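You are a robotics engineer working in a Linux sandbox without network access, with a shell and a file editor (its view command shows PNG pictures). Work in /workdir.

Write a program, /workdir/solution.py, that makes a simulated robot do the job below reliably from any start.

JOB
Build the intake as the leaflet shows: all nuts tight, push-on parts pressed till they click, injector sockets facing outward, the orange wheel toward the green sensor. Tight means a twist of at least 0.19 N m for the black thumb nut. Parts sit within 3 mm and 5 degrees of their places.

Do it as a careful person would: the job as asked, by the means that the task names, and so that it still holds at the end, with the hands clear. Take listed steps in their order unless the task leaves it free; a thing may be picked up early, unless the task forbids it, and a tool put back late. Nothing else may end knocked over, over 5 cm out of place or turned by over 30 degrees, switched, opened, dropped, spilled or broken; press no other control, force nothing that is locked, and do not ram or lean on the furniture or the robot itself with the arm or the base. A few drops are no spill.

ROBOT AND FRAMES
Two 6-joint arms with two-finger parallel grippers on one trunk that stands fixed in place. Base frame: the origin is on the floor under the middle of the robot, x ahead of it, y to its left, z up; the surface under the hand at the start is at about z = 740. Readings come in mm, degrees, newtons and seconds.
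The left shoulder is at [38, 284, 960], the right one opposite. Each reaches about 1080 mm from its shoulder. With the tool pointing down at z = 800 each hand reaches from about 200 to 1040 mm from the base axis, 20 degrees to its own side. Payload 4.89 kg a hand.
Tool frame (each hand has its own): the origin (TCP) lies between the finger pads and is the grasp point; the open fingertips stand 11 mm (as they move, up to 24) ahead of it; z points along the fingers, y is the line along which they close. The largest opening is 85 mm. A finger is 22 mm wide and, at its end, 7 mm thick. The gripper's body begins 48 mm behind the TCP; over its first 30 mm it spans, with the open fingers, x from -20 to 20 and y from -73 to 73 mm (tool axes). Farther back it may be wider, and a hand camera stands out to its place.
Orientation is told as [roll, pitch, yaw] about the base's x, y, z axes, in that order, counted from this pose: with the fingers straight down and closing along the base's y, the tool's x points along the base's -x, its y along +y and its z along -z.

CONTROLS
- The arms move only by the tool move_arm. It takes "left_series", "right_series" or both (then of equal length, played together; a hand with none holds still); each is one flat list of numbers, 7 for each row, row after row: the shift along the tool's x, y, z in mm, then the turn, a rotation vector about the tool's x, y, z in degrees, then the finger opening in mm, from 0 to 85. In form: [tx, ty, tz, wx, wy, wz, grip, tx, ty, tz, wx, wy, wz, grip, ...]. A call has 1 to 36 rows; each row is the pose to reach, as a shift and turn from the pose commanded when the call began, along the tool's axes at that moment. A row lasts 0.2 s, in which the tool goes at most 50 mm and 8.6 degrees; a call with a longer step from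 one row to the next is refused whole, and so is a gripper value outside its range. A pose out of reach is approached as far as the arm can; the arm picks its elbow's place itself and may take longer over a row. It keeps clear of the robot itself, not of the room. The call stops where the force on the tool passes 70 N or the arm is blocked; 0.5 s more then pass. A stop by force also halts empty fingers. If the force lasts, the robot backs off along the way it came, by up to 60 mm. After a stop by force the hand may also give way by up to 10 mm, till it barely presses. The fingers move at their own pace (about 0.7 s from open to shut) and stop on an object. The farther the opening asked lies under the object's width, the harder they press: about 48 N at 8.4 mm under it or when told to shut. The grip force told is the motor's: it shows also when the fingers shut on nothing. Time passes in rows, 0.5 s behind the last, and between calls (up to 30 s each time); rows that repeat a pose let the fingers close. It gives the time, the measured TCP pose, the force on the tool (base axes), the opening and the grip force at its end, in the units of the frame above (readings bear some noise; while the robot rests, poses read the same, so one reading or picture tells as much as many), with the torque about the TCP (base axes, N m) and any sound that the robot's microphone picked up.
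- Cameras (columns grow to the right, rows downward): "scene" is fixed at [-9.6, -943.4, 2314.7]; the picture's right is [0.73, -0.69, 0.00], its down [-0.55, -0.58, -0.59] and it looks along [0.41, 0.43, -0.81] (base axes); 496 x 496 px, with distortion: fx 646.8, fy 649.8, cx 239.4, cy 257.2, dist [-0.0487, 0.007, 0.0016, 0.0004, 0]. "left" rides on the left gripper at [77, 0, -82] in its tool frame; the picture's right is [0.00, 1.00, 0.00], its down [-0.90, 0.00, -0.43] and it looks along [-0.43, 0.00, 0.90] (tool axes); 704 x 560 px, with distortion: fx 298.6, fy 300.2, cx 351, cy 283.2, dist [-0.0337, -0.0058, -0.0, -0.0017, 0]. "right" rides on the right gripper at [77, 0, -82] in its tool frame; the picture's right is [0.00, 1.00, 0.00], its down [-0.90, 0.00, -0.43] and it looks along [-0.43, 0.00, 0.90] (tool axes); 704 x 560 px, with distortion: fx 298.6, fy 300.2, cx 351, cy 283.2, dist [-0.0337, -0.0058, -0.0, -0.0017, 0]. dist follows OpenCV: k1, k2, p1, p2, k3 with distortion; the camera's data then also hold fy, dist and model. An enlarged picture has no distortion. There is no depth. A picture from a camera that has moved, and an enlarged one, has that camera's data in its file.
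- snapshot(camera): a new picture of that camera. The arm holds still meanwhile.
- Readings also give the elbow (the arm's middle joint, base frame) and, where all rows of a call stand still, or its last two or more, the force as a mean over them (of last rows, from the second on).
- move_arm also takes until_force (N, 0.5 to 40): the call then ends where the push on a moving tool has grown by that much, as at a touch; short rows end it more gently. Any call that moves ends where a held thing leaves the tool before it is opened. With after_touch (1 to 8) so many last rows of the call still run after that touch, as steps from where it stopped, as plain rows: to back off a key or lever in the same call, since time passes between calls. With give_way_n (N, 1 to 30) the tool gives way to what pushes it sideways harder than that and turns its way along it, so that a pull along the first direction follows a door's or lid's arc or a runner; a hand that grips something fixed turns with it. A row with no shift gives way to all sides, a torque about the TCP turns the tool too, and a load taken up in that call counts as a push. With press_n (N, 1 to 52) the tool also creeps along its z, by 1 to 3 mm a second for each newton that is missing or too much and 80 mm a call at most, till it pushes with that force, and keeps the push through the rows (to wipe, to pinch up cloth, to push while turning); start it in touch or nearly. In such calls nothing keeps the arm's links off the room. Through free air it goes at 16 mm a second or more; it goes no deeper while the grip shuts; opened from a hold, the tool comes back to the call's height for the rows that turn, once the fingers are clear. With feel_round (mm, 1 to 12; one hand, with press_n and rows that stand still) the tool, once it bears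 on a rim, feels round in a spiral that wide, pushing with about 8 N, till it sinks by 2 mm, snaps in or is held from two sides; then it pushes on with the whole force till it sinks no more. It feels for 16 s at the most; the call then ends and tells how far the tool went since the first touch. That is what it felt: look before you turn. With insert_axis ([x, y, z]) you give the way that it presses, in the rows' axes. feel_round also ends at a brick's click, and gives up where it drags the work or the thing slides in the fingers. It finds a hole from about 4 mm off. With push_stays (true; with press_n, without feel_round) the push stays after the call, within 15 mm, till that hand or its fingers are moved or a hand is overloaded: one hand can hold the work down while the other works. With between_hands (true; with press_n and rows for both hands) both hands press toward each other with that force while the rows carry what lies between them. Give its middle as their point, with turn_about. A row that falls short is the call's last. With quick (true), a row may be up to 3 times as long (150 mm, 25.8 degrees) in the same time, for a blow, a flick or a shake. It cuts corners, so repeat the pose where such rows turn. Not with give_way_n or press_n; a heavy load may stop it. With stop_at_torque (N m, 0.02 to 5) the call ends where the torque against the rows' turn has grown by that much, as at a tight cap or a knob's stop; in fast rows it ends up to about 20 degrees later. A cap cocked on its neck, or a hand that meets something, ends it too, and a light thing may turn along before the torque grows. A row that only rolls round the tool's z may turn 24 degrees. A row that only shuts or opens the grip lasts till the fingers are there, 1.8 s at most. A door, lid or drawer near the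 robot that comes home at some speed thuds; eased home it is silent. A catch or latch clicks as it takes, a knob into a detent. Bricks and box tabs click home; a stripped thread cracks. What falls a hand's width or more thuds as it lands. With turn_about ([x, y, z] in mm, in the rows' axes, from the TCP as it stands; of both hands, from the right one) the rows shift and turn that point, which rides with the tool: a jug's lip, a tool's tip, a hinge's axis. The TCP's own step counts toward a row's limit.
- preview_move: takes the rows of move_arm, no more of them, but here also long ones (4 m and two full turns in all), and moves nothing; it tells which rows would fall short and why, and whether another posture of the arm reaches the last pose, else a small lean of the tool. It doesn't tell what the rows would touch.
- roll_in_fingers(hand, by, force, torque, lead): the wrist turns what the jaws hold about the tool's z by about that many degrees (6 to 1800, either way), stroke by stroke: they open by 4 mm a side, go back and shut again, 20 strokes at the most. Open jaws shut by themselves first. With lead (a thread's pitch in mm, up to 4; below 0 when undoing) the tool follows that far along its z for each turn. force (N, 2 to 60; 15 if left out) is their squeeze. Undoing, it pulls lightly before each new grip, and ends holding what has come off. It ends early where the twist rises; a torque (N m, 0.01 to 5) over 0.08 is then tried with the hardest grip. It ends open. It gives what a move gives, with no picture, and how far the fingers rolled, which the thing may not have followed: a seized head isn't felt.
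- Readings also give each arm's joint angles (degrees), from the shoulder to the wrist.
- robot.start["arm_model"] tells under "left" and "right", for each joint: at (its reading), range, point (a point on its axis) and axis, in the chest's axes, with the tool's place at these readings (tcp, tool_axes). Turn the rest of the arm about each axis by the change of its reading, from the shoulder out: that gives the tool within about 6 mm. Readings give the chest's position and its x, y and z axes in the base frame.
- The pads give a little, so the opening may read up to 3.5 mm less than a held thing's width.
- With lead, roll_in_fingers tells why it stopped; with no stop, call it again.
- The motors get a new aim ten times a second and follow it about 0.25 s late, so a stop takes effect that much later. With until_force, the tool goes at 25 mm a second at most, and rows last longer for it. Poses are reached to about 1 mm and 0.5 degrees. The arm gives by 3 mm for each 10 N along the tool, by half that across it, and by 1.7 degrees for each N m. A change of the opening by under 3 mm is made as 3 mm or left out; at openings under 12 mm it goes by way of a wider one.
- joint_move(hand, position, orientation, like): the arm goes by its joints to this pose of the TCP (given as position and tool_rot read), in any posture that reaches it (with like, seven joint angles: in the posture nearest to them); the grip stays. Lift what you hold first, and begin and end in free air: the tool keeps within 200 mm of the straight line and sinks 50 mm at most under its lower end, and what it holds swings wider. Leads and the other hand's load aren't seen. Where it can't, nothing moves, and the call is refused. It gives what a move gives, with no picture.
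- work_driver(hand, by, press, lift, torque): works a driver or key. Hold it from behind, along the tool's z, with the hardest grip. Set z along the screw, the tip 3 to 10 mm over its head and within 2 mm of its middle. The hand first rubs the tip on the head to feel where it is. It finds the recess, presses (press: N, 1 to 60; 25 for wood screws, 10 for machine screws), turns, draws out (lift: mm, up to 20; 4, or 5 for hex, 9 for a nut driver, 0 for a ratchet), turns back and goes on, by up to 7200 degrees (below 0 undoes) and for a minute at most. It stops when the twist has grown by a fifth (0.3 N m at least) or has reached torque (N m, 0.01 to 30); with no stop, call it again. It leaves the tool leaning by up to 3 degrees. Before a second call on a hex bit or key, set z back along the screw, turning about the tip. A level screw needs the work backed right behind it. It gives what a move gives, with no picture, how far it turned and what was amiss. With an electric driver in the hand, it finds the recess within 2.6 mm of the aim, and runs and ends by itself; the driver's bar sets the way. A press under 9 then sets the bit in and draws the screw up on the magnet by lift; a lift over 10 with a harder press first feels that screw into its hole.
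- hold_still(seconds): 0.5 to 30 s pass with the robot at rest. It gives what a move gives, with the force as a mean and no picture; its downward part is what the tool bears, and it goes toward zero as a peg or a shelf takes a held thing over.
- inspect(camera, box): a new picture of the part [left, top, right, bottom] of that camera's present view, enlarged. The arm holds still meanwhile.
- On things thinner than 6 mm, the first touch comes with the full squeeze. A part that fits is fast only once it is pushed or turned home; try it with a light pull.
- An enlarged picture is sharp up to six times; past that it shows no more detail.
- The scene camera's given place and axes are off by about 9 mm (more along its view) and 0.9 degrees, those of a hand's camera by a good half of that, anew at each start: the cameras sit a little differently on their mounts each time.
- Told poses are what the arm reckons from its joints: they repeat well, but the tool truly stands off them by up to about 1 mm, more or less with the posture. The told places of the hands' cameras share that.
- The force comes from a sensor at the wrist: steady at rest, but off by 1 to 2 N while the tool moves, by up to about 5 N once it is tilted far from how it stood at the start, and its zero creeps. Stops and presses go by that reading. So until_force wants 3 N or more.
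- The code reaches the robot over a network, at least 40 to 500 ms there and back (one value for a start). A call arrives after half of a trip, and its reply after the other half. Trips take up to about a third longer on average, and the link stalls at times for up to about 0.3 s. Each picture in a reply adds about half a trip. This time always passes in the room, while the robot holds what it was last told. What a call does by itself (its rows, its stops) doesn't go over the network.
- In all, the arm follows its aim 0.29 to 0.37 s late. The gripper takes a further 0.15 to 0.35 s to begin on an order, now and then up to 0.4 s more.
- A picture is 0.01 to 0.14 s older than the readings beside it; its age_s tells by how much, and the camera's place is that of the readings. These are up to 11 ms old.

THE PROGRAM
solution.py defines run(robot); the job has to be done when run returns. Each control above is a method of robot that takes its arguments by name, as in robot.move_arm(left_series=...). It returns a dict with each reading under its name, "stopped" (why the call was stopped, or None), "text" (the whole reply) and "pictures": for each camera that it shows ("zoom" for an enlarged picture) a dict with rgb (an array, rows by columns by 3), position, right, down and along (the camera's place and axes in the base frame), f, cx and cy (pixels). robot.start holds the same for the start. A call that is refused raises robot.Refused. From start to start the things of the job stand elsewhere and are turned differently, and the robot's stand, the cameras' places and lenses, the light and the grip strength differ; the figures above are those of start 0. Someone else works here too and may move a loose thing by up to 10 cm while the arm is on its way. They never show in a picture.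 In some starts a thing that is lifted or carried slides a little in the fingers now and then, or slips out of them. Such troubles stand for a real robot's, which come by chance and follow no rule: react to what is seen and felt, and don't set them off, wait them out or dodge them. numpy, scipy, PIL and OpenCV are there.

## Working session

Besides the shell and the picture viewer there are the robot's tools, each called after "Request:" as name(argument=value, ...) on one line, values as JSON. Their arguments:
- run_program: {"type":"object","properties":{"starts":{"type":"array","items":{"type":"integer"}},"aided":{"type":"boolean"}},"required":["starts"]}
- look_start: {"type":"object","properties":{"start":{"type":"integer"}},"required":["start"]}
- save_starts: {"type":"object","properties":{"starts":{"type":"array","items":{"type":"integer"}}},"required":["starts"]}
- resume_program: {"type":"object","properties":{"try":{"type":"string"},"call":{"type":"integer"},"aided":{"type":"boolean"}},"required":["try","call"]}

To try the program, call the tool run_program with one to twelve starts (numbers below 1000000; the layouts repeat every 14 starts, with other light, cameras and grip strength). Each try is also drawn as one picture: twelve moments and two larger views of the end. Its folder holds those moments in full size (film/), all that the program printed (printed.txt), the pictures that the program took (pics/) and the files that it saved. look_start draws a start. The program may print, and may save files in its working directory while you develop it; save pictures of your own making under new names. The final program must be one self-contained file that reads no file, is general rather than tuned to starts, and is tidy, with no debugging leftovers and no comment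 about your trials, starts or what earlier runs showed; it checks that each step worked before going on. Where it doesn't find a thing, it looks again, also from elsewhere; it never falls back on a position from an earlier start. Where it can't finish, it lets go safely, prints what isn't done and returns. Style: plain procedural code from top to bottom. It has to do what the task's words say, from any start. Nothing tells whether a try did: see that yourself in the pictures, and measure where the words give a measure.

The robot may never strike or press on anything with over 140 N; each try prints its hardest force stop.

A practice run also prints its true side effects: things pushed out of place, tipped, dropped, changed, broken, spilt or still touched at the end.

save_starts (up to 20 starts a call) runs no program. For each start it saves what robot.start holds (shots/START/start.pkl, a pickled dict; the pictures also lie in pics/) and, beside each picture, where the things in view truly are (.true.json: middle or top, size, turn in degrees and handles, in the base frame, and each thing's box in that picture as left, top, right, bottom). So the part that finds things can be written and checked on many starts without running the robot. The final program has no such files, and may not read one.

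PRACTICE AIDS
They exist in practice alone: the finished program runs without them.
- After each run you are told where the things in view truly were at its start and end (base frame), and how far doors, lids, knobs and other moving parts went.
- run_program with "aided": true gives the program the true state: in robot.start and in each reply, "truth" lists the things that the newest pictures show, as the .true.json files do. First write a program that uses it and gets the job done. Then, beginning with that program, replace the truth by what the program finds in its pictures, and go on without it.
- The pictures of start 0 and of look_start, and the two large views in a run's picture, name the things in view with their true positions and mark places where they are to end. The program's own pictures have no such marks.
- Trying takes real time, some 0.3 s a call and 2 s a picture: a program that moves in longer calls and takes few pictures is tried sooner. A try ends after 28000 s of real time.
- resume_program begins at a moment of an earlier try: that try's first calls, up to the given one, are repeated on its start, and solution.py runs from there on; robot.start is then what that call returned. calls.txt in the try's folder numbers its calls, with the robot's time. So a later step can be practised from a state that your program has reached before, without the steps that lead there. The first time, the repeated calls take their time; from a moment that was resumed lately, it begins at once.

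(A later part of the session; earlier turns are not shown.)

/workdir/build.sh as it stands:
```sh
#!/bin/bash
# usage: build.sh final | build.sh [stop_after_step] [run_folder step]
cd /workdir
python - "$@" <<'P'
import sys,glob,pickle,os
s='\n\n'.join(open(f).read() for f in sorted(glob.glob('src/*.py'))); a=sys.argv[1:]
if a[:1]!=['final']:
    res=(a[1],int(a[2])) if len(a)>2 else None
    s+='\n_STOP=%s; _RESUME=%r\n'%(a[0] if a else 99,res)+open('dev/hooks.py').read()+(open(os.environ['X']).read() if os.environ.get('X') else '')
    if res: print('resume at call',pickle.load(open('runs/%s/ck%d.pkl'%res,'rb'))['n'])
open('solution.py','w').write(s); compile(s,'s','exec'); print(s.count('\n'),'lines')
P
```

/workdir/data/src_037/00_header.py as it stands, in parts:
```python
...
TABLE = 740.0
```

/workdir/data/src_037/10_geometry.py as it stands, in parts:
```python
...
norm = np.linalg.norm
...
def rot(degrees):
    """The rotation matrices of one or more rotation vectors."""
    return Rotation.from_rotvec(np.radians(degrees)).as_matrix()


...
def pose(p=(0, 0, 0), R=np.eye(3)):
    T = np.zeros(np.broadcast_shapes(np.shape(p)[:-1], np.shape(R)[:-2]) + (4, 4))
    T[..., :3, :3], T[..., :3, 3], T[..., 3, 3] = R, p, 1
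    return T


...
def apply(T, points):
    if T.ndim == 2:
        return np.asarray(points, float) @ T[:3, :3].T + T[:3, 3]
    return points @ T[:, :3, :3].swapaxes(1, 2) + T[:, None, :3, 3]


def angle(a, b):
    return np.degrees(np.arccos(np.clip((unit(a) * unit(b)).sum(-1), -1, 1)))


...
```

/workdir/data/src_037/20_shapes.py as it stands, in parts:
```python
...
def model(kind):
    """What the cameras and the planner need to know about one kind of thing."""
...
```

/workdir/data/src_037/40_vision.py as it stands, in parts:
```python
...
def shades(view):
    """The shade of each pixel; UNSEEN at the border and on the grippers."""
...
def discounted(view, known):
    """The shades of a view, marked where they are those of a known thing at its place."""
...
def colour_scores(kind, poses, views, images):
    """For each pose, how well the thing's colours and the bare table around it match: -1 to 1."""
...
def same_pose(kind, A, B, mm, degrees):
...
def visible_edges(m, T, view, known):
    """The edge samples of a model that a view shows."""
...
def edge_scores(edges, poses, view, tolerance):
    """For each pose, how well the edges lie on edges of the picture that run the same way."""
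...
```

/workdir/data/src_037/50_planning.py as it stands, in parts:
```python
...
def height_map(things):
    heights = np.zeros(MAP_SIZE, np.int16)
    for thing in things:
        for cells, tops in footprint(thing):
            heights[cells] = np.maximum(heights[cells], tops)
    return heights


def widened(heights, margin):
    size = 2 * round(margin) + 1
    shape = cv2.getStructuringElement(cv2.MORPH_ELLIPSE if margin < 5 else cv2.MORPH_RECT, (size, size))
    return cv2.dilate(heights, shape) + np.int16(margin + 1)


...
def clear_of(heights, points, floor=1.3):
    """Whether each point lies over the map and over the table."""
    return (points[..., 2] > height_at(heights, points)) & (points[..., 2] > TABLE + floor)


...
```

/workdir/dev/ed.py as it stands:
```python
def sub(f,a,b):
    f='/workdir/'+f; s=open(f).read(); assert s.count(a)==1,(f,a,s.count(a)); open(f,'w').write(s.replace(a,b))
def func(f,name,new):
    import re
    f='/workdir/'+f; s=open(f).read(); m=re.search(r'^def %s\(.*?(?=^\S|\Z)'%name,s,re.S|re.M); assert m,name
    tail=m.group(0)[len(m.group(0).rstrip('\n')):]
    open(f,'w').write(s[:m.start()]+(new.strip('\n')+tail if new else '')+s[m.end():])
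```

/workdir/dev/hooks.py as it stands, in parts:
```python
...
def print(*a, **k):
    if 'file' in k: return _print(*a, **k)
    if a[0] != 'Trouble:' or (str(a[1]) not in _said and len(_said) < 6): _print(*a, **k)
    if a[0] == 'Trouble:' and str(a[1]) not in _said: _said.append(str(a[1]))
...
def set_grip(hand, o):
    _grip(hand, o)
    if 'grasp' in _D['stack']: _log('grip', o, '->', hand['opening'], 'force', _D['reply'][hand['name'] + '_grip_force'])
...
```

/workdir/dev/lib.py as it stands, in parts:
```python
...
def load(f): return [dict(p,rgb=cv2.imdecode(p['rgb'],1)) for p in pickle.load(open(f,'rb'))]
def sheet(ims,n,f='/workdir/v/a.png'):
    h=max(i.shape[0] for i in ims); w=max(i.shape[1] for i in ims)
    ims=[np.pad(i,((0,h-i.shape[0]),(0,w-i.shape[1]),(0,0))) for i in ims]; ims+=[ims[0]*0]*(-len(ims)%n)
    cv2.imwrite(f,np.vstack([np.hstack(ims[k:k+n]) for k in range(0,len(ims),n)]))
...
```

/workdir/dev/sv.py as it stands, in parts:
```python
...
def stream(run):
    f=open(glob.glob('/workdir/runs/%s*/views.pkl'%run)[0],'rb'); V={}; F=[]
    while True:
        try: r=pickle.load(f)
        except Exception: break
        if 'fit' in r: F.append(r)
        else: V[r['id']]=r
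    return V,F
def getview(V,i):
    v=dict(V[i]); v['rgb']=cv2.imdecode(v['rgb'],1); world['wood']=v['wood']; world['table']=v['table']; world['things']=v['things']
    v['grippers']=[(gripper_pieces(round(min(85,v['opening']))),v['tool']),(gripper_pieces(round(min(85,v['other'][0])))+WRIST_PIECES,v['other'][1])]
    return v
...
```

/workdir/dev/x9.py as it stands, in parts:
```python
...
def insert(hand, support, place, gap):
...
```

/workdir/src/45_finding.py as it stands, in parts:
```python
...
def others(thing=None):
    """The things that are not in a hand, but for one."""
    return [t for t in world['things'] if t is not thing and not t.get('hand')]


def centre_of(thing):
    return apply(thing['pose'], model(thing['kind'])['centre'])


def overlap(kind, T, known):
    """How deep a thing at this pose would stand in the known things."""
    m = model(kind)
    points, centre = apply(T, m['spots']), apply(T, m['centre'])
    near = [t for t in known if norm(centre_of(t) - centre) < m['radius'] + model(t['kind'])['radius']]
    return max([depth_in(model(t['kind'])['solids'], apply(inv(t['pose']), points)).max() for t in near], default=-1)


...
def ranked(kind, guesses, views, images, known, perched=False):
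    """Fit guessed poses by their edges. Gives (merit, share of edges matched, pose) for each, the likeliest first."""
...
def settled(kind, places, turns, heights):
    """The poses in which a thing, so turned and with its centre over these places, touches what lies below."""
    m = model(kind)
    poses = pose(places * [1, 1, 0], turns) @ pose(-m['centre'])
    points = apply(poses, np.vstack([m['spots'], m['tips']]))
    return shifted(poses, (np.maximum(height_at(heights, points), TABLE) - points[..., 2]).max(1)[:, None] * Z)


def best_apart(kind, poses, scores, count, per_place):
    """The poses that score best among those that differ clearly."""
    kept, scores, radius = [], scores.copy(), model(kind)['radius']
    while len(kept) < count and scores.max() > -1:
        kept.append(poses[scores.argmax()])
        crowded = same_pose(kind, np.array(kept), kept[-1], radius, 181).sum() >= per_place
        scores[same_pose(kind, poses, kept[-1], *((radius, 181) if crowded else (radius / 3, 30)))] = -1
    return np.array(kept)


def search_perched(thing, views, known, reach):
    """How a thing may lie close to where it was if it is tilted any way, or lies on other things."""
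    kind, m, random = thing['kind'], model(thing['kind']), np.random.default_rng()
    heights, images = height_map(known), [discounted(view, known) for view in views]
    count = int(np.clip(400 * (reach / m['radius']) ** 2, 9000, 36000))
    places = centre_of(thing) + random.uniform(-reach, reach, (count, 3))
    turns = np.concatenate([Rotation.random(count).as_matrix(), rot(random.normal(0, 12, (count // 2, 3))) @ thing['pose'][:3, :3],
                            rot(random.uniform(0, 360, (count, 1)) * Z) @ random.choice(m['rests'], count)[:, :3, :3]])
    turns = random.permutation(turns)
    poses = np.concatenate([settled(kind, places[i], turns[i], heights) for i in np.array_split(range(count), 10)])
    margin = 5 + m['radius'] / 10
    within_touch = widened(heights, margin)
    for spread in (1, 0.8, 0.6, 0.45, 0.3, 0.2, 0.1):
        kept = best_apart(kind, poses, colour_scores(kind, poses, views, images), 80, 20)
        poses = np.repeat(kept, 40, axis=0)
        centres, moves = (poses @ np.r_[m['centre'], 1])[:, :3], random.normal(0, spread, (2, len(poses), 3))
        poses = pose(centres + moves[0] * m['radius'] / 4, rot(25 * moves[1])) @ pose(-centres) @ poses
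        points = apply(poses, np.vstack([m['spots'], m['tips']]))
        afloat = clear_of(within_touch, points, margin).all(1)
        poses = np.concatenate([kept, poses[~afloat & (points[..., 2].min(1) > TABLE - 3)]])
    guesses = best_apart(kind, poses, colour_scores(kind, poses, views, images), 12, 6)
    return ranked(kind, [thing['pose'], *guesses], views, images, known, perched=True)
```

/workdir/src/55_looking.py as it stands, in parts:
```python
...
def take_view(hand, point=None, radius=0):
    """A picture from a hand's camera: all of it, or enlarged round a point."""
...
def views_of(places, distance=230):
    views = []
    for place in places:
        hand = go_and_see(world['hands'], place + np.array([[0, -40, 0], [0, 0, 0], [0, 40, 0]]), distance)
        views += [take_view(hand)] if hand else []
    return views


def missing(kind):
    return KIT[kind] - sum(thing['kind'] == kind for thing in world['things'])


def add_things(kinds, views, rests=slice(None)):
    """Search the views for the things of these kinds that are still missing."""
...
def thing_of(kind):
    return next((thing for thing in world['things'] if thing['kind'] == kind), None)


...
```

```bash
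cd /workdir && grep -v "fit \|route_for\|-> leg\|  0 $\| 0 $" runs/038_start83/log.txt | cut -c1-200 | head -110
```

```text
 381    0.0  === STEP 11 cover cpu 1
 382 1147.0  examine cover[ 626. -104.  769.] leg[right w40 (6, 4, 0) last=True cost4.1]
 385 1150.1   search cover [385, 384] 3 1.20(0.51)@627,-104,769/0 1.20(0.51)@627,-104,769/0 0.79(0.34)@627,-104,769/0
 385 1150.1   -> True
 385 1150.1  come_over cover[ 627. -104.  769.] leg[right w40 (6, 4, 0) last=True cost4.1]
 387 1154.3  pick_up cover[ 627. -104.  769.] leg[right w40 (6, 4, 0) last=True cost4.1]
 387 1154.3   grasp right cover[ 627. -104.  769.] [ 627.  -103.8  810.7]l0 40
 389 1159.8    grip 0 -> 38.3 force 54.5
 391 1166.1  REPLY move_arm {'stopped': 'stopped in row 18 (right hand): the held thing left the tool; the commanded pose is now the measured one'}
 391 1166.1  SLIP right at [810.5 -81.5 947.6] rel base [-47.7 -11.7 207.8] pick ('cover', [627.0, -104.0, 811.0], 1154.3) w 0.0 41.0 None []
 391 1166.1  TROUBLE the cover slipped out
 391 1166.1  lose cover[810. -79. 906.]
 392 1168.6  === STEP 11 cover cpu 4
 392 1168.6  look_for cover
 392 1168.6   look_round cover[810. -79. 906.] 130
 396 1176.4    search_perched cover[810. -79. 906.] (dict,dict) n21 130
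 396 1176.4     search cover [394, 396] 13 0.73(0.44)@805,-85,866/7 0.41(0.36)@807,-86,855/6 0.39(0.33)@805,-87,863/2 0.27(0.30)@786,-84,866/52 0.26(0.32)@824,-146,884/129
 396 1176.4    check_doubtful cover n10
 396 1176.4     examine cover[805. -85. 866.]
 399 1186.8      search_perched cover[805. -85. 866.] (dict,dict) n21 25
 399 1186.8       search cover [399, 398] 7 0.91(0.53)@806,-85,864/7 0.70(0.51)@798,-96,819/149 0.66(0.52)@821,-16,871/172 0.62(0.41)@807,-83,857/9 0.60(0.49)@823,-86,889/78
 402 1196.5      search_perched cover[806. -85. 864.] n4 n21 25
 402 1196.5       search cover [398, 402, 401] 7 0.87(0.46)@806,-85,865/7 0.84(0.44)@806,-85,865/7 0.48(0.36)@815,-80,848/122 0.29(0.34)@787,-67,769/148 0.13(0.31)@825,-53,849/60
 405 1206.5      search_perched cover[806. -85. 865.] n6 n21 25
 405 1206.5       search cover [401, 405, 404] 13 0.95(0.50)@806,-85,865/7 0.91(0.49)@806,-85,865/7 0.61(0.57)@800,-77,1006/78 0.61(0.47)@809,-44,937/95 0.51(0.36)@812,-79,814/168
 405 1206.5      -> True
 406 1221.9  examine cover[806. -85. 865.] leg[right w40 (6, 4, 0) last=True cost4.7]
 409 1226.0   search_perched cover[806. -85. 865.] (dict,dict) n21 25
 409 1226.0    search cover [409, 408] 13 0.91(0.51)@806,-84,864/7 0.47(0.40)@806,54,823/79 0.31(0.39)@811,-63,808/86 0.26(0.36)@806,-73,852/86 0.20(0.26)@838,18,829/56
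 412 1237.9   search_perched cover[806. -84. 864.] n4 n21 25
 412 1237.9    search cover [408, 412, 411] 13 0.88(0.48)@806,-85,865/7 0.88(0.48)@806,-85,865/7 0.39(0.35)@815,-84,827/154 0.25(0.38)@772,-205,1025/54 0.23(0.30)@825,-80,823/142
 415 1252.3   search_perched cover[806. -85. 865.] n6 n21 25
 415 1252.3    search cover [411, 415, 414] 13 0.88(0.48)@806,-85,865/7 0.82(0.44)@805,-85,865/7 0.23(0.34)@1028,-56,876/29 0.20(0.25)@810,-86,864/101 0.16(0.21)@798,-111,973/88
 415 1252.3   -> True
 415 1252.3  come_over cover[805. -85. 865.] leg[right w40 (6, 4, 0) last=True cost4.7]
 418 1272.1  pick_up cover[806. -85. 865.] leg[right w40 (6, 4, 0) last=True cost4.7]
 418 1272.1   grasp right cover[806. -85. 865.] [803.6 -89.4 906.2]l7 40
 420 1277.5    grip 0 -> 40.0 force 54.9
 422 1281.3  DROP cover [-25.9  -2.8 130.9]
 423 1283.6  TROUBLE the cover slipped out
 423 1283.6  lose cover[834. -72. 900.]
 424 1286.2  === STEP 11 cover cpu 61
 424 1286.2  look_for cover
 424 1286.2   look_round cover[834. -72. 900.] 130
 428 1295.8    search_perched cover[834. -72. 900.] (dict,dict) n21 130
 428 1295.8     search cover [426, 428] 13 0.41(0.48)@1064,-117,1040/105 0.33(0.36)@832,-78,836/34 0.24(0.30)@811,-86,845/21 0.20(0.30)@846,-105,832/30 0.17(0.33)@813,-135,853/83
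 428 1295.8    check_doubtful cover n13
 428 1295.8     examine cover[1064. -117. 1040.]
 431 1306.1      search_perched cover[1064. -117. 1040.] (dict,dict) n21 25
 431 1306.1       search cover [431, 430] 13 0.83(0.67)@1021,-123,936/78 0.58(0.63)@888,-76,793/89 0.55(0.45)@881,-18,896/102 0.46(0.53)@882,-108,789/165 0.44(0.44)@865,-29,799/152
 434 1316.5      search_perched cover[1021. -123.  936.] (dict,dict) n21 25
 434 1316.5       search cover [434, 433] 13 0.85(0.71)@1025,-126,917/78 0.66(0.60)@878,-97,798/174 0.63(0.62)@871,-23,887/115 0.42(0.63)@990,-129,1106/98 0.31(0.28)@817,-168,759/168
 437 1328.9      search_perched cover[1025. -126.  917.] n4 n21 25
 437 1328.9       search cover [433, 437, 436] 13 0.54(0.55)@1142,-9,1106/113 0.37(0.45)@1172,98,1112/67 0.26(0.34)@1025,-127,914/78 0.22(0.44)@1113,-37,1098/113 0.09(0.27)@1080,-92,914/123
 437 1328.9      -> False
 468 1409.3   search cover [463, 466, 468] 1 -0.81(0.28)@1078,-139,769/0
 480 1440.7   search cover [475, 478, 480] 3 0.32(0.07)@566,-710,769/0 -0.49(0.38)@1118,-120,769/0 -0.72(0.13)@1150,-143,769/0
 492 1470.3   search cover [487, 490, 492] 3 0.38(0.16)@958,-151,769/0 0.29(0.18)@993,-127,769/0 -0.82(0.16)@992,-169,769/0
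 492 1470.3  look_for cover
 492 1470.3   look_round cover[834. -72. 900.] 210
 497 1484.6    search_perched cover[834. -72. 900.] (dict,dict) n21 210
 497 1484.6     search cover [495, 497] 13 0.49(0.37)@854,-83,831/49 0.38(0.38)@824,-85,835/27 0.08(0.27)@733,-166,885/39 0.07(0.24)@806,-86,875/17 0.01(0.29)@789,-193,872/127
 497 1484.6    check_doubtful cover n13
 497 1484.6     examine cover[854. -83. 831.]
 500 1497.1      search_perched cover[854. -83. 831.] (dict,dict) n21 25
 500 1497.1       search cover [500, 499] 9 0.92(0.54)@824,-85,836/32 0.31(0.40)@875,-99,823/69 0.19(0.27)@852,-64,1026/72 0.12(0.35)@868,-119,926/115 0.09(0.42)@803,-73,962/81
 503 1504.8      search_perched cover[824. -85. 836.] (dict,dict) n21 25
 503 1504.8       search cover [503, 502] 8 0.97(0.55)@824,-85,837/32 0.95(0.55)@824,-85,837/32 0.35(0.36)@836,-102,817/159 0.26(0.32)@807,-5,888/96 0.13(0.31)@863,169,783/155
 506 1516.2      search_perched cover[824. -85. 837.] n4 n21 25
 506 1516.2       search cover [502, 506, 505] 12 0.87(0.49)@824,-85,838/31 0.87(0.49)@824,-85,838/31 0.85(0.49)@825,-85,838/31 0.45(0.38)@780,-100,1013/76 0.28(0.37)@800,-92,970/83
 510 1535.5      search_perched cover[824. -85. 838.] n6 n21 25
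 510 1535.5       search cover [505, 510, 509] 13 0.82(0.49)@824,-84,837/31 0.77(0.47)@824,-85,837/31 0.19(0.30)@798,-196,952/58 0.16(0.33)@758,-282,1060/94 0.16(0.26)@836,-84,829/58
 510 1535.5      -> True
 511 1552.1  examine cover[824. -85. 837.] leg[right w40 (6, 4, 0) last=True cost5.7]
 514 1556.4   search_perched cover[824. -85. 837.] (dict,dict) n21 25
 514 1556.4    search cover [514, 513] 12 0.74(0.46)@825,-85,837/32 0.58(0.33)@814,-95,944/125 0.28(0.35)@909,-227,954/114 0.27(0.41)@931,-153,936/67 0.17(0.26)@818,-105,924/97
 517 1567.0   search_perched cover[825. -85. 837.] n4 n21 25
 517 1567.0    search cover [513, 517, 516] 13 0.76(0.46)@825,-84,837/32 0.19(0.48)@748,-191,947/96 0.13(0.32)@969,-253,947/31 0.13(0.34)@1079,-83,811/18 0.12(0.31)@798,-187,900/99
 520 1582.6   search_perched cover[825. -84. 837.] n6 n21 25
 520 1582.6    search cover [516, 520, 519] 9 0.81(0.49)@825,-85,837/31 0.81(0.49)@825,-85,837/31 0.51(0.33)@784,12,1013/89 0.36(0.31)@796,-47,959/96 0.35(0.33)@781,-43,935/51
 520 1582.6   -> True
 520 1582.6  come_over cover[825. -84. 837.] leg[right w40 (6, 4, 0) last=True cost5.7]
 522 1597.3  pick_up cover[824. -84. 837.] leg[right w40 (6, 4, 0) last=True cost5.7]
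 522 1597.3   grasp right cover[824. -84. 837.] [802.6 -86.2 872.7]l31 40
 524 1602.8    grip 0 -> 40.0 force 53.5
 526 1607.0  DROP cover [ -7.6  -3.5 118.1]
 527 1609.4  TROUBLE the cover slipped out
 527 1609.4  lose cover[843. -74. 886.]
 528 1611.9  === STEP 11 cover cpu 165
 528 1611.9  look_for cover
 528 1611.9   look_round cover[843. -74. 886.] 130
 533 1625.0    search_perched cover[843. -74. 886.] (dict,dict) n21 130
 533 1625.0     search cover [530, 533] 13 0.68(0.57)@896,165,901/70 0.60(0.47)@860,-63,829/2 0.55(0.46)@901,150,960/85 0.27(0.46)@858,166,964/34 0.18(0.27)@897,-185,935/16
 533 1625.0    check_doubtful cover n13
 533 1625.0     examine cover[896. 165. 901.]
 537 1643.4      search_perched cover[896. 165. 901.] (dict,dict) n21 25
 537 1643.4       search cover [537, 536] 13 0.83(0.54)@836,95,937/103 0.74(0.70)@838,73,933/64 0.68(0.68)@814,55,959/76 0.50(0.51)@1086,247,934/43 0.26(0.38)@848,35,972/97
 541 1662.0      search_perched cover[836.  95. 937.] (dict,dict) n21 25
 541 1662.0       search cover [541, 540] 10 0.83(0.77)@802,-39,963/88 0.77(0.50)@844,-34,937/99 0.61(0.55)@815,90,922/101 0.57(0.35)@825,-12,946/92 0.45(0.36)@850,-15,925/90
 545 1677.0      search_perched cover[802. -39. 963.] (dict,dict) n21 25
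 545 1677.0       search cover [545, 544] 13 0.60(0.53)@819,-27,931/101 0.43(0.47)@830,-37,961/80 0.41(0.38)@800,-116,955/83 0.36(0.47)@859,-68,847/81 0.36(0.50)@837,-16,898/80
 548 1688.8      search_perched cover[802. -39. 963.] n4 n21 25
 548 1688.8       search cover [544, 548, 547] 13 0.90(0.57)@860,-63,830/1 0.90(0.57)@860,-63,830/1 0.66(0.56)@527,145,778/171 0.52(0.45)@860,-64,828/4 0.44(0.38)@546,154,822/147
 551 1702.5      search_perched cover[860. -63. 830.] (dict,dict) n21 25
 551 1702.5       search cover [551, 550] 13 1.21(0.95)@836,-16,984/85 0.88(0.55)@860,-63,829/1 0.80(0.57)@867,-41,751/164 0.72(0.47)@790,73,789/110 0.67(0.55)@866,59,784/137
 554 1717.3      search_perched cover[836. -16. 984.] (dict,dict) n21 25
 554 1717.3       search cover [554, 553] 11 0.63(0.39)@851,-95,923/83 0.57(0.51)@841,-14,916/85 0.53(0.48)@842,-64,869/95 0.48(0.36)@841,-65,852/142 0.47(0.58)@837,-10,982/85
 554 1717.3      -> False
 554 1717.3     examine cover[860. -63. 829.]
 558 1734.9      search_perched cover[860. -63. 829.] (dict,dict) n21 25
```

```bash
cd /workdir && python - <<'E'
import sys; sys.path.insert(0,'dev')
from ed import *
f='src/45_finding.py'
sub(f,"""    turns = random.permutation(turns)
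""","""    turns = random.choice(turns[turns[:, 2, 2] > least_upright], count)
""")
sub(f,"""    count = int(np.clip(400 * (reach / m['radius']) ** 2, 9000, 36000))
""","""    count, least_upright = int(np.clip(400 * (reach / m['radius']) ** 2, 9000, 36000)), 0.7 if kind == 'cover' else -1
""")
sub(f,"""        afloat = clear_of(within_touch, points, margin).all(1)
        poses = np.concatenate([kept, poses[~afloat & (points[..., 2].min(1) > TABLE - 3)]])
""","""        borne = ~clear_of(within_touch, points, margin).all(1) & (points[..., 2].min(1) > TABLE - 3)
        poses = np.concatenate([kept, poses[borne & (poses[:, 2, 2] > least_upright)]])
""")
sub(f,'''    """How a thing may lie close to where it was if it is tilted any way, or lies on other things."""''',
'''    """How a thing may lie close to where it was if it is tilted, or lies on other things. The wide cover does not tumble."""''')
E
cat > dev/t_cov.py <<'E'
exec(open('/workdir/dev/sv.py').read().split("if __name__")[0])
def show(r,c): return ' '.join('%.2f(%.2f)d%.0f/%.0f' % (x[0], x[1], norm(apply(x[2], model('cover')['centre'])-c), angle(x[2][:3, 2], Z)) for x in r[:3])
cases=[('037_start83',[455,458],130,(857,-70,925),(825,-96,858)),('038_start83',[394,396],130,(810,-79,906),(806,-85,865)),('038_start83',[426,428],130,(834,-72,900),(824,-85,837)),
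('038_start83',[495,497],210,(834,-72,900),(824,-85,837)),('038_start83',[530,533],130,(843,-74,886),(860,-63,830)),('038_start83',[551,550],25,(860,-63,830),(860,-63,830)),('038_start83',[500,499],25,(854,-83,831),(824,-85,837))]
S={r:stream(r)[0] for r in {c[0] for c in cases}}
for run,ids,reach,at,c in cases:
    views=[getview(S[run],i) for i in ids]; base=thing_of('base'); known=[t for t in others() if t['kind']!='cover']
    lost=dict(kind='cover',pose=pose(np.array(at)-model('cover')['centre'],base['pose'][:3,:3]))
    t0=time.process_time(); print(ids,' | '.join(show(search_perched(lost,views,known,reach),c) for _ in range(2)),'%.1fs'%((time.process_time()-t0)/2),flush=True)
E
python dev/t_cov.py; python dev/sv.py 038_start83 426r 428r 530r 533r 550r 499r
```

```text
[455, 458] 0.84(0.78)d299/51 0.36(0.82)d222/42 0.23(0.35)d180/52 | 0.14(0.24)d149/20 0.02(0.28)d188/19 -0.08(0.17)d147/19 7.2s
[394, 396] 0.83(0.51)d2/7 0.60(0.63)d217/45 0.56(0.40)d7/4 | 0.56(0.40)d7/4 0.52(0.39)d2/7 0.35(0.41)d92/20 6.8s
[426, 428] 0.35(0.37)d1/32 0.30(0.39)d289/19 0.28(0.31)d4/45 | 0.38(0.35)d5/20 0.22(0.26)d36/17 0.20(0.25)d38/41 6.9s
[495, 497] 0.84(0.53)d1/32 0.53(0.40)d5/34 0.28(0.42)d18/31 | 0.84(0.54)d1/32 0.37(0.38)d8/49 0.28(0.37)d24/32 7.6s
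[530, 533] 0.35(0.37)d137/9 0.33(0.46)d230/17 0.31(0.41)d1/1 | 0.60(0.47)d1/2 0.42(0.37)d124/13 0.29(0.36)d156/15 6.3s
[551, 550] 0.88(0.55)d1/1 0.88(0.55)d2/1 0.64(0.63)d139/55 | 0.88(0.55)d1/1 0.88(0.55)d1/1 0.88(0.55)d1/1 6.5s
[500, 499] 0.54(0.49)d164/50 0.28(0.25)d162/22 0.16(0.25)d12/16 | 0.27(0.33)d24/35 0.26(0.32)d172/47 0.21(0.30)d68/21 5.7s
```

View /workdir/v/a.png

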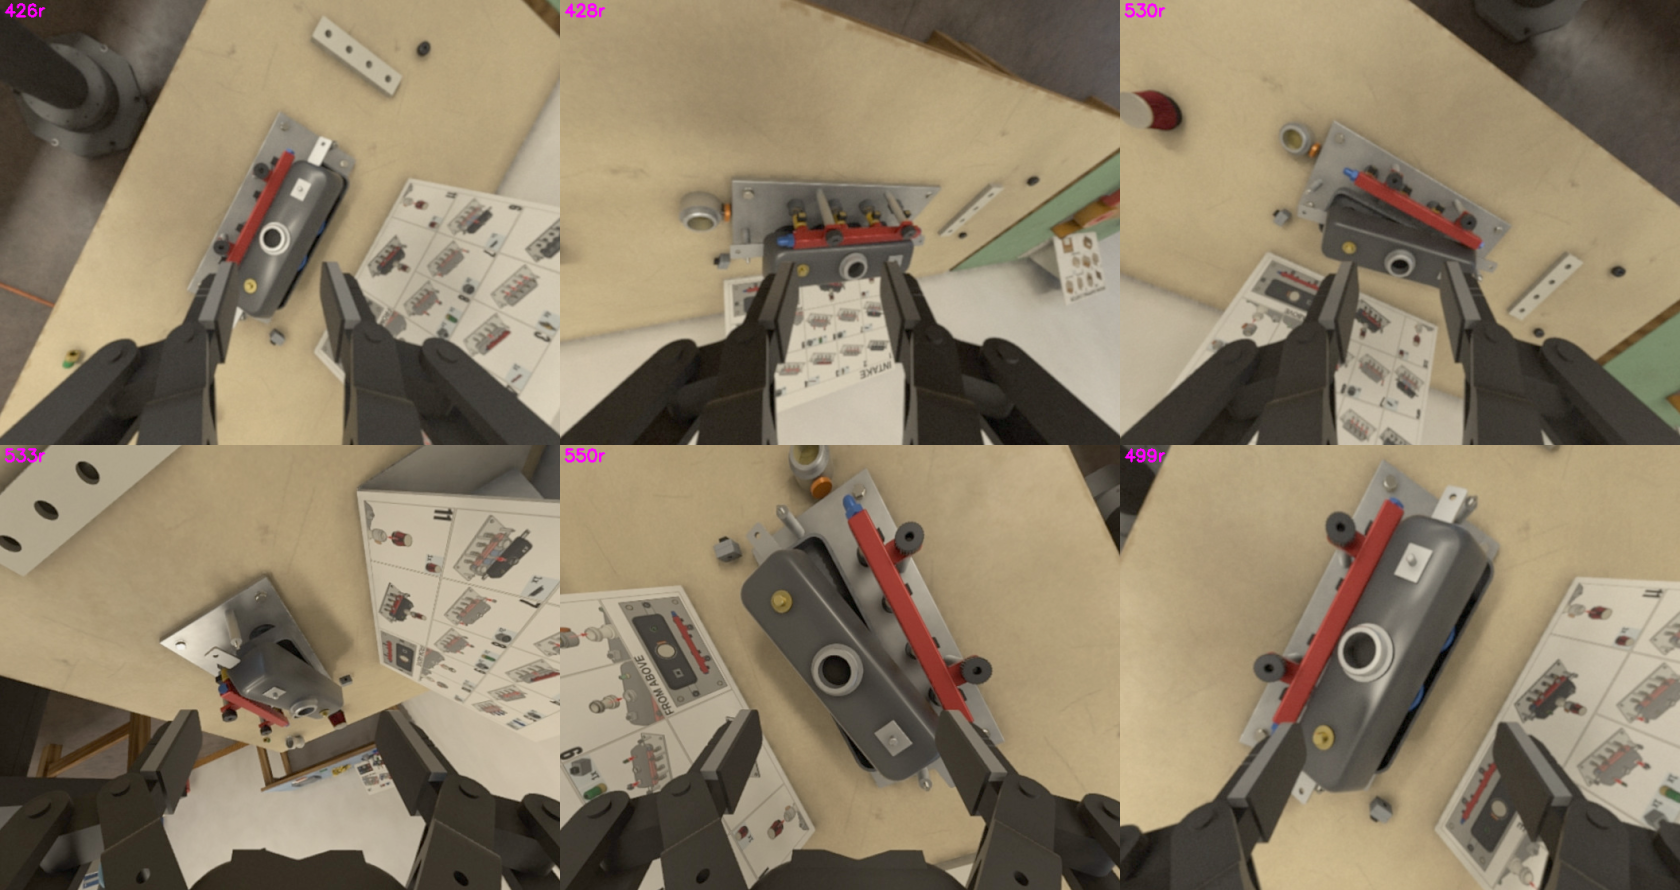

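```bash
cd /workdir && python - <<'E'
import sys; sys.path.insert(0,'dev')
from ed import *
f='src/45_finding.py'
sub(f,"""    kept, scores, radius = [], scores.copy(), model(kind)['radius']
    while len(kept) < count and scores.max() > -1:
        kept.append(poses[scores.argmax()])
        crowded = same_pose(kind, np.array(kept), kept[-1], radius, 181).sum() >= per_place
        scores[same_pose(kind, poses, kept[-1], *((radius, 181) if crowded else (radius / 3, 30)))] = -1
""","""    kept, scores, (size, swing) = [], scores.copy(), search_steps(kind)
    while len(kept) < count and scores.max() > -1:
        kept.append(poses[scores.argmax()])
        crowded = same_pose(kind, np.array(kept), kept[-1], size, 181).sum() >= per_place
        scores[same_pose(kind, poses, kept[-1], *((size, 181) if crowded else (size / 3, 1.2 * swing)))] = -1
""")
sub(f,'''def best_apart(''','''def search_steps(kind):
    """The length and the angle by which the steps of a search are measured."""
    radius = model(kind)['radius']
    return min(radius, 45), min(25, 1800 / radius)


def best_apart(''')
func(f,'search_perched','''def search_perched(thing, views, known, reach):
    """How a thing may lie close to where it was if it is tilted, or lies on other things. The wide cover does not tumble."""
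    kind, m, random = thing['kind'], model(thing['kind']), np.random.default_rng()
    heights, images = height_map(known), [discounted(view, known) for view in views]
    size, swing = search_steps(kind)
    count, margin = int(np.clip(2000 * (reach / size) ** 2, 9000, 36000)), 5 + m['radius'] / 10
    places = centre_of(thing) + random.uniform(-reach, reach, (count, 3))
    turns = rot(random.normal(0, 14, (count, 3))) @ thing['pose'][:3, :3]
    if kind != 'cover':
        resting = rot(random.uniform(0, 360, (count, 1)) * Z) @ random.choice(m['rests'], count)[:, :3, :3]
        turns = random.choice(np.concatenate([turns[::2], resting, Rotation.random(count).as_matrix()]), count)
    poses = np.concatenate([settled(kind, places[i], turns[i], heights) for i in np.array_split(range(count), 10)])
    within_touch = widened(heights, margin)
    for spread in (1, 0.8, 0.6, 0.45, 0.3, 0.2, 0.1):
        kept = best_apart(kind, poses, colour_scores(kind, poses, views, images), 80, 20)
        poses = np.repeat(kept, 40, axis=0)
        centres, moves = (poses @ np.r_[m['centre'], 1])[:, :3], random.normal(0, spread, (2, len(poses), 3))
        poses = pose(centres + moves[0] * size / 4, rot(swing * moves[1])) @ pose(-centres) @ poses
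        points = apply(poses, np.vstack([m['spots'], m['tips']]))
        borne = ~clear_of(within_touch, points, margin).all(1) & (points[..., 2].min(1) > TABLE - 3)
        poses = np.concatenate([kept, poses[borne]])
    guesses = best_apart(kind, poses, colour_scores(kind, poses, views, images), 12, 6)
    return ranked(kind, [thing['pose'], *guesses], views, images, known, perched=True)
''')
E
python dev/t_cov.py
```

```text
[455, 458] 0.67(0.65)d221/25 0.63(0.78)d216/62 0.29(0.38)d132/69 | 0.36(0.37)d163/25 0.15(0.31)d154/30 0.07(0.26)d168/27 6.5s
[394, 396] 0.83(0.51)d2/7 0.56(0.40)d7/4 0.43(0.37)d61/20 | 0.56(0.40)d7/4 0.37(0.39)d92/78 0.22(0.30)d59/28 7.3s
[426, 428] 0.27(0.25)d142/39 0.22(0.32)d48/30 0.22(0.26)d36/17 | 0.43(0.39)d26/31 0.22(0.26)d36/17 0.19(0.32)d15/4 7.2s
[495, 497] 0.84(0.53)d1/32 0.84(0.53)d1/32 0.84(0.53)d1/32 | 0.84(0.53)d1/32 0.84(0.52)d0/32 0.30(0.36)d23/30 8.8s
[530, 533] 0.20(0.30)d190/24 0.16(0.33)d207/36 0.10(0.27)d190/40 | 0.61(0.46)d1/0 0.28(0.28)d169/44 0.21(0.25)d213/88 6.8s
[551, 550] 0.89(0.55)d2/1 0.88(0.53)d1/1 0.88(0.55)d2/1 | 0.88(0.55)d2/1 0.88(0.55)d1/1 0.88(0.55)d2/1 7.3s
[500, 499] 0.94(0.54)d1/32 0.94(0.54)d1/32 0.94(0.54)d1/32 | 0.94(0.54)d1/32 0.94(0.54)d1/32 0.94(0.54)d1/32 7.5s
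```

```bash
cd /workdir && cat > dev/t_cov2.py <<'E'
exec(open('/workdir/dev/t_cov.py').read().split("for run,ids")[0])
TR={}
for run,ids,at,c in (('037_start83',[413,415],(857,-70,925),(825,-96,858)),('038_start83',[399,398],(805,-85,866),(806,-85,865)),('038_start83',[500,499],(854,-83,831),(824,-85,837)),('038_start83',[551,550],(860,-63,830),(860,-63,830))):
    views=[getview(S[run],i) for i in ids]; base=thing_of('base'); known=[t for t in others() if t['kind']!='cover']
    lost=dict(kind='cover',pose=pose(np.array(at)-model('cover')['centre'],base['pose'][:3,:3]))
    TR[c]=search_perched(lost,views,known,25)[0][2]; print(c,apply(TR[c],model('cover')['centre']))
pickle.dump(TR,open('/workdir/data/cov_truth.pkl','wb'))
ims=[]
for run,ids,reach,at,c in cases:
    views=[getview(S[run],i) for i in ids]; known=[t for t in others() if t['kind']!='cover']; I=[discounted(v,known) for v in views]
    print(ids,'colour of truth',colour_scores('cover',TR[c][None],views,I),[colour_scores('cover',TR[c][None],[v],[i]) for v,i in zip(views,I)], 'overlap %.0f'%overlap('cover',TR[c],known))
    if ids[0] in (426,530,394):
        for v,i in zip(views,I):
            P=np.vstack([PAL,[(255,255,0)],PAL//3+np.array([0,90,0],'u1')]); ims.append(cv2.resize(P[i],None,fx=.8,fy=.8,interpolation=cv2.INTER_NEAREST))
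sheet(ims,3)
m=model('cover'); print(np.bincount(m['colours']))
E
python dev/t_cov2.py
```

```text
(825, -96, 858) [825.7  -95.45 857.82]
(806, -85, 865) [805.57 -85.19 864.59]
(824, -85, 837) [824.37 -84.97 836.41]
(860, -63, 830) [860.05 -63.43 828.54]
[455, 458] colour of truth [0.22] [array([0.33]), array([0.11])] overlap 1
[394, 396] colour of truth [0.35] [array([0.39]), array([0.17])] overlap -0
[426, 428] colour of truth [0.3] [array([0.32]), array([0.18])] overlap 1
[495, 497] colour of truth [0.3] [array([0.34]), array([0.16])] overlap 1
[530, 533] colour of truth [0.31] [array([0.27]), array([0.25])] overlap 8
[551, 550] colour of truth [0.46] [array([0.42]), array([0.43])] overlap 8
[500, 499] colour of truth [0.4] [array([0.38]), array([0.38])] overlap 1
[ 0  0 76  0 37  0  0  0  0  0  0  0  7][ WARN:0@33.428] global loadsave.cpp:1063 imwrite_ Unsupported depth image for selected encoder is fallbacked to CV_8U.
```

View /workdir/v/a.png

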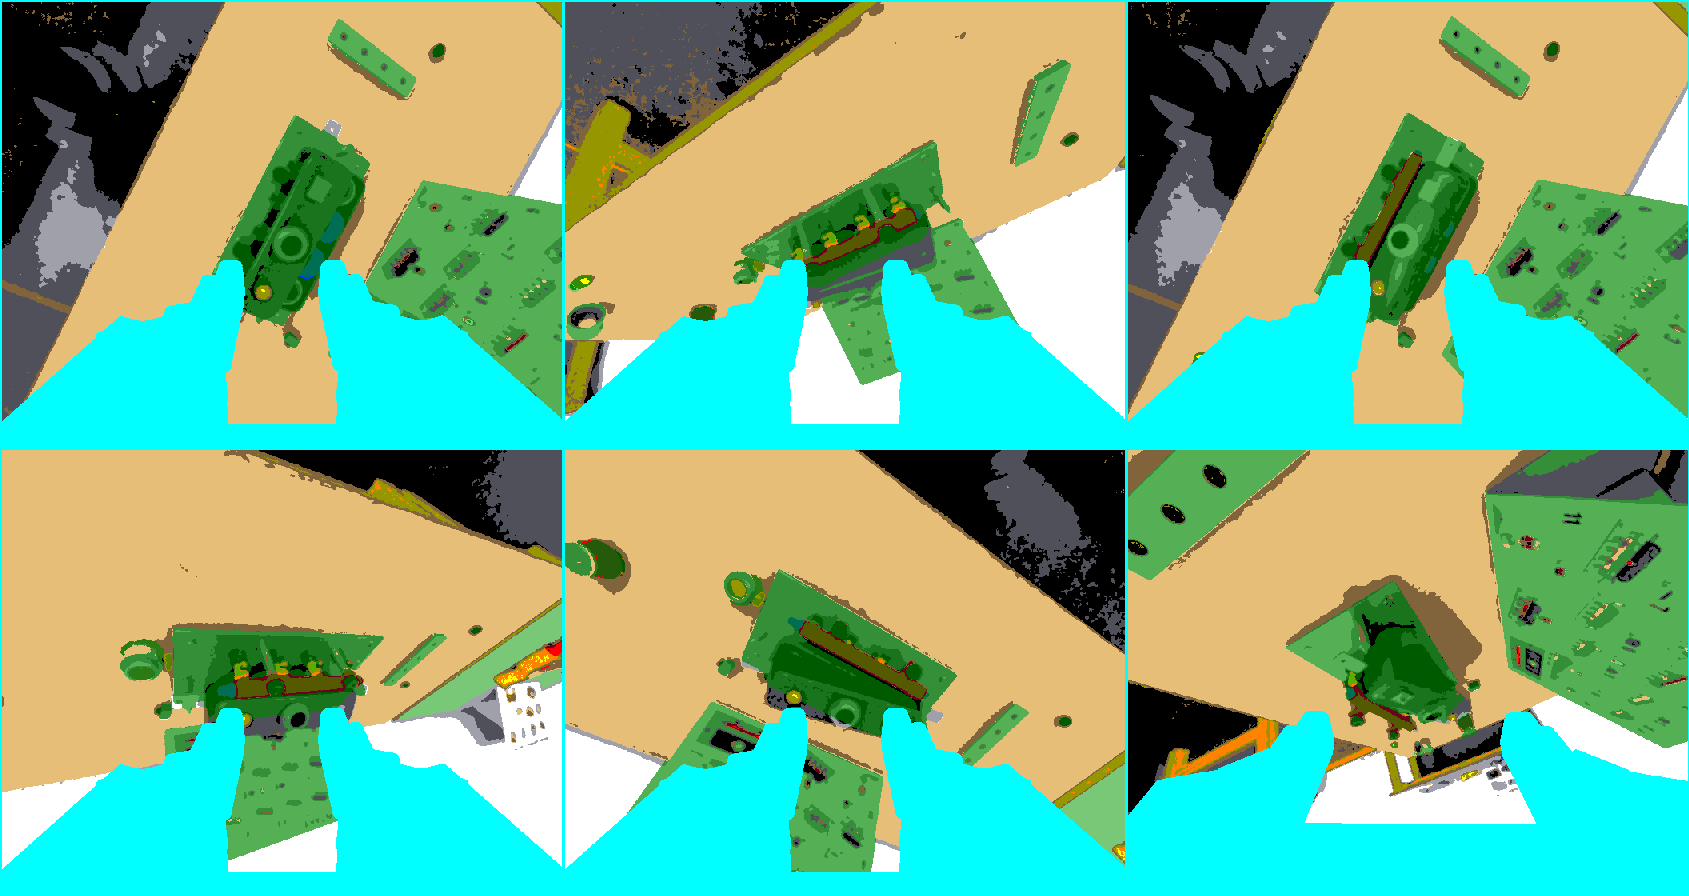

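```bash
cd /workdir && cat > dev/t_cov3.py <<'E'
exec(open('/workdir/dev/t_cov.py').read().split("for run,ids")[0])
TR=pickle.load(open('/workdir/data/cov_truth.pkl','rb')); kind='cover'; m=model(kind); rng=np.random.default_rng()
for run,ids,reach,at,c in cases:
    views=[getview(S[run],i) for i in ids]; base=thing_of('base'); known=[t for t in others() if t['kind']!='cover']; I=[discounted(v,known) for v in views]; J=[shades(v) for v in views]
    P0=pose(np.array(at)-m['centre'],base['pose'][:3,:3]); H=height_map(known); n=8000
    poses=settled(kind,np.array(at)+rng.uniform(-reach,reach,(n,3)),rot(rng.normal(0,14,(n,3)))@P0[:3,:3],H)
    def near(s,a): 
        cc=apply(TR[c],m['centre']); return pose(cc+rng.normal(0,s,(200,3)),rot(rng.normal(0,a,(200,3))))@pose(-cc)@TR[c]
    E=[visible_edges(m,settled(kind,np.array([at],float),P0[None,:3,:3],H)[0],v,()) for v in views]
    fs={'disc':lambda P:colour_scores(kind,P,views,I),'plain':lambda P:colour_scores(kind,P,views,J),
        'edge3':lambda P:sum(edge_scores(e[::1+len(e)//150],P,v,3) for e,v in zip(E,views))/2}
    out=[]
    for name,f in fs.items():
        s=f(poses); out.append('%s true %.2f near5 %.2f near12 %.2f | p99 %.2f max %.2f'%(name,f(TR[c][None])[0],f(near(4,2)).mean(),f(near(10,5)).mean(),np.percentile(s,99),s.max()))
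    print(ids,*out,sep='\n   ')
E
python dev/t_cov3.py
```

```text
[455, 458]
   disc true 0.22 near5 0.16 near12 0.08 | p99 0.13 max 0.40
   plain true 0.28 near5 0.20 near12 0.07 | p99 0.10 max 0.34
   edge3 true 0.32 near5 0.23 near12 0.11 | p99 0.14 max 0.23
[394, 396]
   disc true 0.35 near5 0.27 near12 0.19 | p99 0.22 max 0.31
   plain true 0.45 near5 0.33 near12 0.21 | p99 0.22 max 0.48
   edge3 true 0.41 near5 0.31 near12 0.19 | p99 0.17 max 0.30
[426, 428]
   disc true 0.30 near5 0.22 near12 0.14 | p99 0.15 max 0.23
   plain true 0.40 near5 0.27 near12 0.14 | p99 0.16 max 0.35
   edge3 true 0.52 near5 0.38 near12 0.20 | p99 0.14 max 0.22
[495, 497]
   disc true 0.30 near5 0.21 near12 0.13 | p99 0.10 max 0.19
   plain true 0.37 near5 0.25 near12 0.11 | p99 0.07 max 0.22
   edge3 true 0.52 near5 0.38 near12 0.19 | p99 0.14 max 0.21
[530, 533]
   disc true 0.31 near5 0.28 near12 0.18 | p99 0.07 max 0.17
   plain true 0.36 near5 0.31 near12 0.21 | p99 0.06 max 0.19
   edge3 true 0.39 near5 0.28 near12 0.14 | p99 0.11 max 0.23
[551, 550]
   disc true 0.46 near5 0.36 near12 0.22 | p99 0.26 max 0.37
   plain true 0.62 near5 0.49 near12 0.29 | p99 0.37 max 0.48
   edge3 true 0.46 near5 0.33 near12 0.17 | p99 0.23 max 0.30
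[500, 499]
   disc true 0.40 near5 0.30 near12 0.20 | p99 0.21 max 0.31
   plain true 0.48 near5 0.34 near12 0.20 | p99 0.34 max 0.51
   edge3 true 0.42 near5 0.28 near12 0.13 | p99 0.13 max 0.18
```

```bash
cd /workdir && python - <<'E'
import sys; sys.path.insert(0,'dev')
from ed import *
f='src/45_finding.py'
func(f,'search_perched','''def search_perched(thing, views, known, reach):
    """How a thing may lie close to where it was if it is tilted, or lies on other things.

    The wide cover does not tumble, and has the base's own colours: it is told by its edges as well.
    """
    kind, m, random = thing['kind'], model(thing['kind']), np.random.default_rng()
    heights, images = height_map(known), [discounted(view, known) for view in views]
    outlines = [(visible_edges(m, thing['pose'], view, ()), view) for view in views if kind == 'cover']
    size, swing = search_steps(kind)
    count, margin = int(np.clip(2000 * (reach / size) ** 2, 9000, 36000)), 5 + m['radius'] / 10
    places = centre_of(thing) + random.uniform(-reach, reach, (count, 3))
    turns = rot(random.normal(0, 14, (count, 3))) @ thing['pose'][:3, :3]
    if kind != 'cover':
        resting = rot(random.uniform(0, 360, (count, 1)) * Z) @ random.choice(m['rests'], count)[:, :3, :3]
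        turns = random.choice(np.concatenate([turns[::2], resting, Rotation.random(count).as_matrix()]), count)
    kept = np.concatenate([settled(kind, places[i], turns[i], heights) for i in np.array_split(range(count), 10)])
    poses, within_touch = kept[:0], widened(heights, margin)
    for spread in (1, 0.8, 0.6, 0.45, 0.3, 0.2, 0.1, 0):
        poses = np.concatenate([kept, poses])
        scores = colour_scores(kind, poses, views, images)
        for edges, view in outlines:
            if len(edges) > 50:
                scores += 2 * edge_scores(edges[::1 + len(edges) // 150], poses, view, 2 + 2 * spread) / len(views)
        kept = best_apart(kind, poses, scores, *((80, 20) if spread else (12, 6)))
        poses = np.repeat(kept, 40, axis=0)
        centres, moves = (poses @ np.r_[m['centre'], 1])[:, :3], random.normal(0, spread, (2, len(poses), 3))
        poses = pose(centres + moves[0] * size / 4, rot(swing * moves[1])) @ pose(-centres) @ poses
        points = apply(poses, np.vstack([m['spots'], m['tips']]))
        poses = poses[~clear_of(within_touch, points, margin).all(1) & (points[..., 2].min(1) > TABLE - 3)]
    return ranked(kind, [thing['pose'], *kept], views, images, known, perched=True)
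''')
sub('src/55_looking.py',"""        views += [take_view(hand)] if hand else []
    add_things([kind], views)
    if missing(kind) == wanted and views:
""","""        if hand:
            set_grip(hand, 85)
            views.append(take_view(hand))
    add_things([kind], views)
    if missing(kind) == wanted and views:
""")
E
python dev/t_cov.py > /tmp/a.txt & python dev/t_perch2.py > /tmp/b.txt; wait; cat /tmp/a.txt /tmp/b.txt; git -C /workdir status 2>/dev/null | head -1
```

```text
[455, 458] 0.70(0.47)d1/4 0.70(0.47)d1/4 0.70(0.47)d1/4 | 0.71(0.47)d1/4 0.71(0.48)d1/4 0.70(0.47)d1/4 11.2s
[394, 396] 0.83(0.50)d1/7 0.83(0.50)d2/7 0.64(0.42)d5/9 | 0.83(0.51)d2/7 0.83(0.51)d2/7 0.83(0.50)d2/7 9.4s
[426, 428] 0.84(0.54)d1/32 0.84(0.54)d1/32 0.83(0.54)d1/32 | 0.84(0.54)d0/32 0.84(0.54)d1/32 0.83(0.54)d1/32 10.0s
[495, 497] 0.85(0.53)d1/32 0.84(0.53)d1/32 0.84(0.52)d1/32 | 0.84(0.53)d1/32 0.84(0.53)d1/32 0.83(0.53)d1/32 11.8s
[530, 533] 0.62(0.47)d0/1 0.61(0.48)d1/2 0.61(0.48)d1/2 | 0.62(0.47)d1/1 0.61(0.48)d1/2 0.61(0.48)d1/2 9.0s
[551, 550] 0.88(0.55)d2/1 0.88(0.55)d1/1 0.88(0.55)d2/1 | 0.88(0.54)d0/1 0.88(0.55)d2/1 0.88(0.55)d2/1 9.7s
[500, 499] 0.95(0.54)d1/32 0.94(0.54)d1/32 0.94(0.54)d1/32 | 0.95(0.55)d1/32 0.95(0.55)d1/32 0.94(0.54)d1/32 9.0s
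blue trumpet [510, 512] [ 800. -210.  802.] 1.01(0.60)d1/47 1.00(0.61)d1/47 | 1.06(0.60)d1/47 1.01(0.60)d1/47 6.6
blue trumpet [515, 518] [ 800. -210.  802.] 1.26(0.70)d1/47 1.23(0.71)d1/47 | 1.32(0.70)d1/47 1.24(0.71)d1/47 7.8
blue trumpet [526, 529] [ 800. -210.  802.] 1.30(0.67)d1/48 1.27(0.67)d1/47 | 1.29(0.65)d1/47 1.26(0.66)d1/47 8.3
blue trumpet [538, 541, 545] [ 800. -210.  802.] 1.42(0.61)d1/47 1.39(0.62)d1/47 | 1.40(0.60)d1/47 1.40(0.60)d1/47 12.1
blue trumpet [550, 553] [ 800. -210.  802.] 1.38(0.65)d1/47 1.34(0.64)d1/47 | 1.46(0.65)d1/47 1.38(0.65)d1/47 8.1
injector [98, 100] [ 705. -259.  758.] 1.09(0.56)d1/90 0.80(0.39)d6/71 | 1.09(0.56)d1/90 1.09(0.56)d1/90 7.5
injector [103, 107] [ 705. -259.  758.] 1.38(0.71)d1/90 1.38(0.71)d1/90 | 1.37(0.71)d1/90 1.37(0.71)d1/90 8.4
injector [209, 212] [ 675. -196.  754.] 1.30(0.82)d1/88 1.30(0.81)d5/88 | 1.44(0.87)d0/88 1.44(0.87)d0/88 8.2
injector [194, 196] [ 675. -196.  754.] 1.08(0.56)d2/83 1.04(0.57)d1/89 | 0.90(0.54)d6/88 0.69(0.42)d10/93 8.1
filter [1319, 1321] (751, -542, 767) 1.35(0.52)d0/176 1.32(0.51)d0/176 | 1.31(0.50)d1/179 1.31(0.52)d0/176 7.5
```

```bash
cd /workdir && python dev/t_perch2.py data/src_037/45_finding.py
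```

```text
blue trumpet [510, 512] [ 800. -210.  802.] 1.02(0.60)d1/47 0.87(0.45)d14/37 | 1.00(0.61)d1/47 0.97(0.61)d1/47 5.9
blue trumpet [515, 518] [ 800. -210.  802.] 1.31(0.70)d1/47 0.89(0.45)d52/131 | 1.25(0.55)d5/56 1.18(0.71)d1/47 8.3
blue trumpet [526, 529] [ 800. -210.  802.] 1.30(0.67)d1/47 1.28(0.68)d1/48 | 1.26(0.67)d1/47 1.19(0.61)d2/47 8.2
blue trumpet [538, 541, 545] [ 800. -210.  802.] 1.35(0.61)d1/47 1.33(0.61)d1/47 | 1.41(0.61)d1/47 1.36(0.61)d1/47 10.9
blue trumpet [550, 553] [ 800. -210.  802.] 1.40(0.65)d1/47 1.38(0.64)d2/47 | 1.36(0.65)d1/47 1.33(0.64)d1/47 8.1
injector [98, 100] [ 705. -259.  758.] 1.09(0.56)d1/90 1.09(0.56)d1/90 | 1.09(0.56)d1/90 1.09(0.56)d1/90 6.0
injector [103, 107] [ 705. -259.  758.] 1.38(0.71)d1/90 1.31(0.70)d1/90 | 1.40(0.69)d1/90 1.38(0.71)d1/90 7.5
injector [209, 212] [ 675. -196.  754.] 1.44(0.87)d0/88 1.37(0.84)d1/88 | 1.44(0.87)d0/88 1.44(0.87)d0/88 7.2
injector [194, 196] [ 675. -196.  754.] 0.88(0.46)d177/118 0.71(0.38)d180/117 | 1.08(0.58)d0/89 1.08(0.56)d3/89 6.4
filter [1319, 1321] (751, -542, 767) 1.33(0.50)d1/179 1.32(0.50)d1/179 | 1.34(0.50)d1/179 1.32(0.51)d0/176 6.5
```

```bash
cd /workdir && X=dev/x9.py ./build.sh 11 037_start83 11
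```

```text
resume at call 381
2247 lines
```

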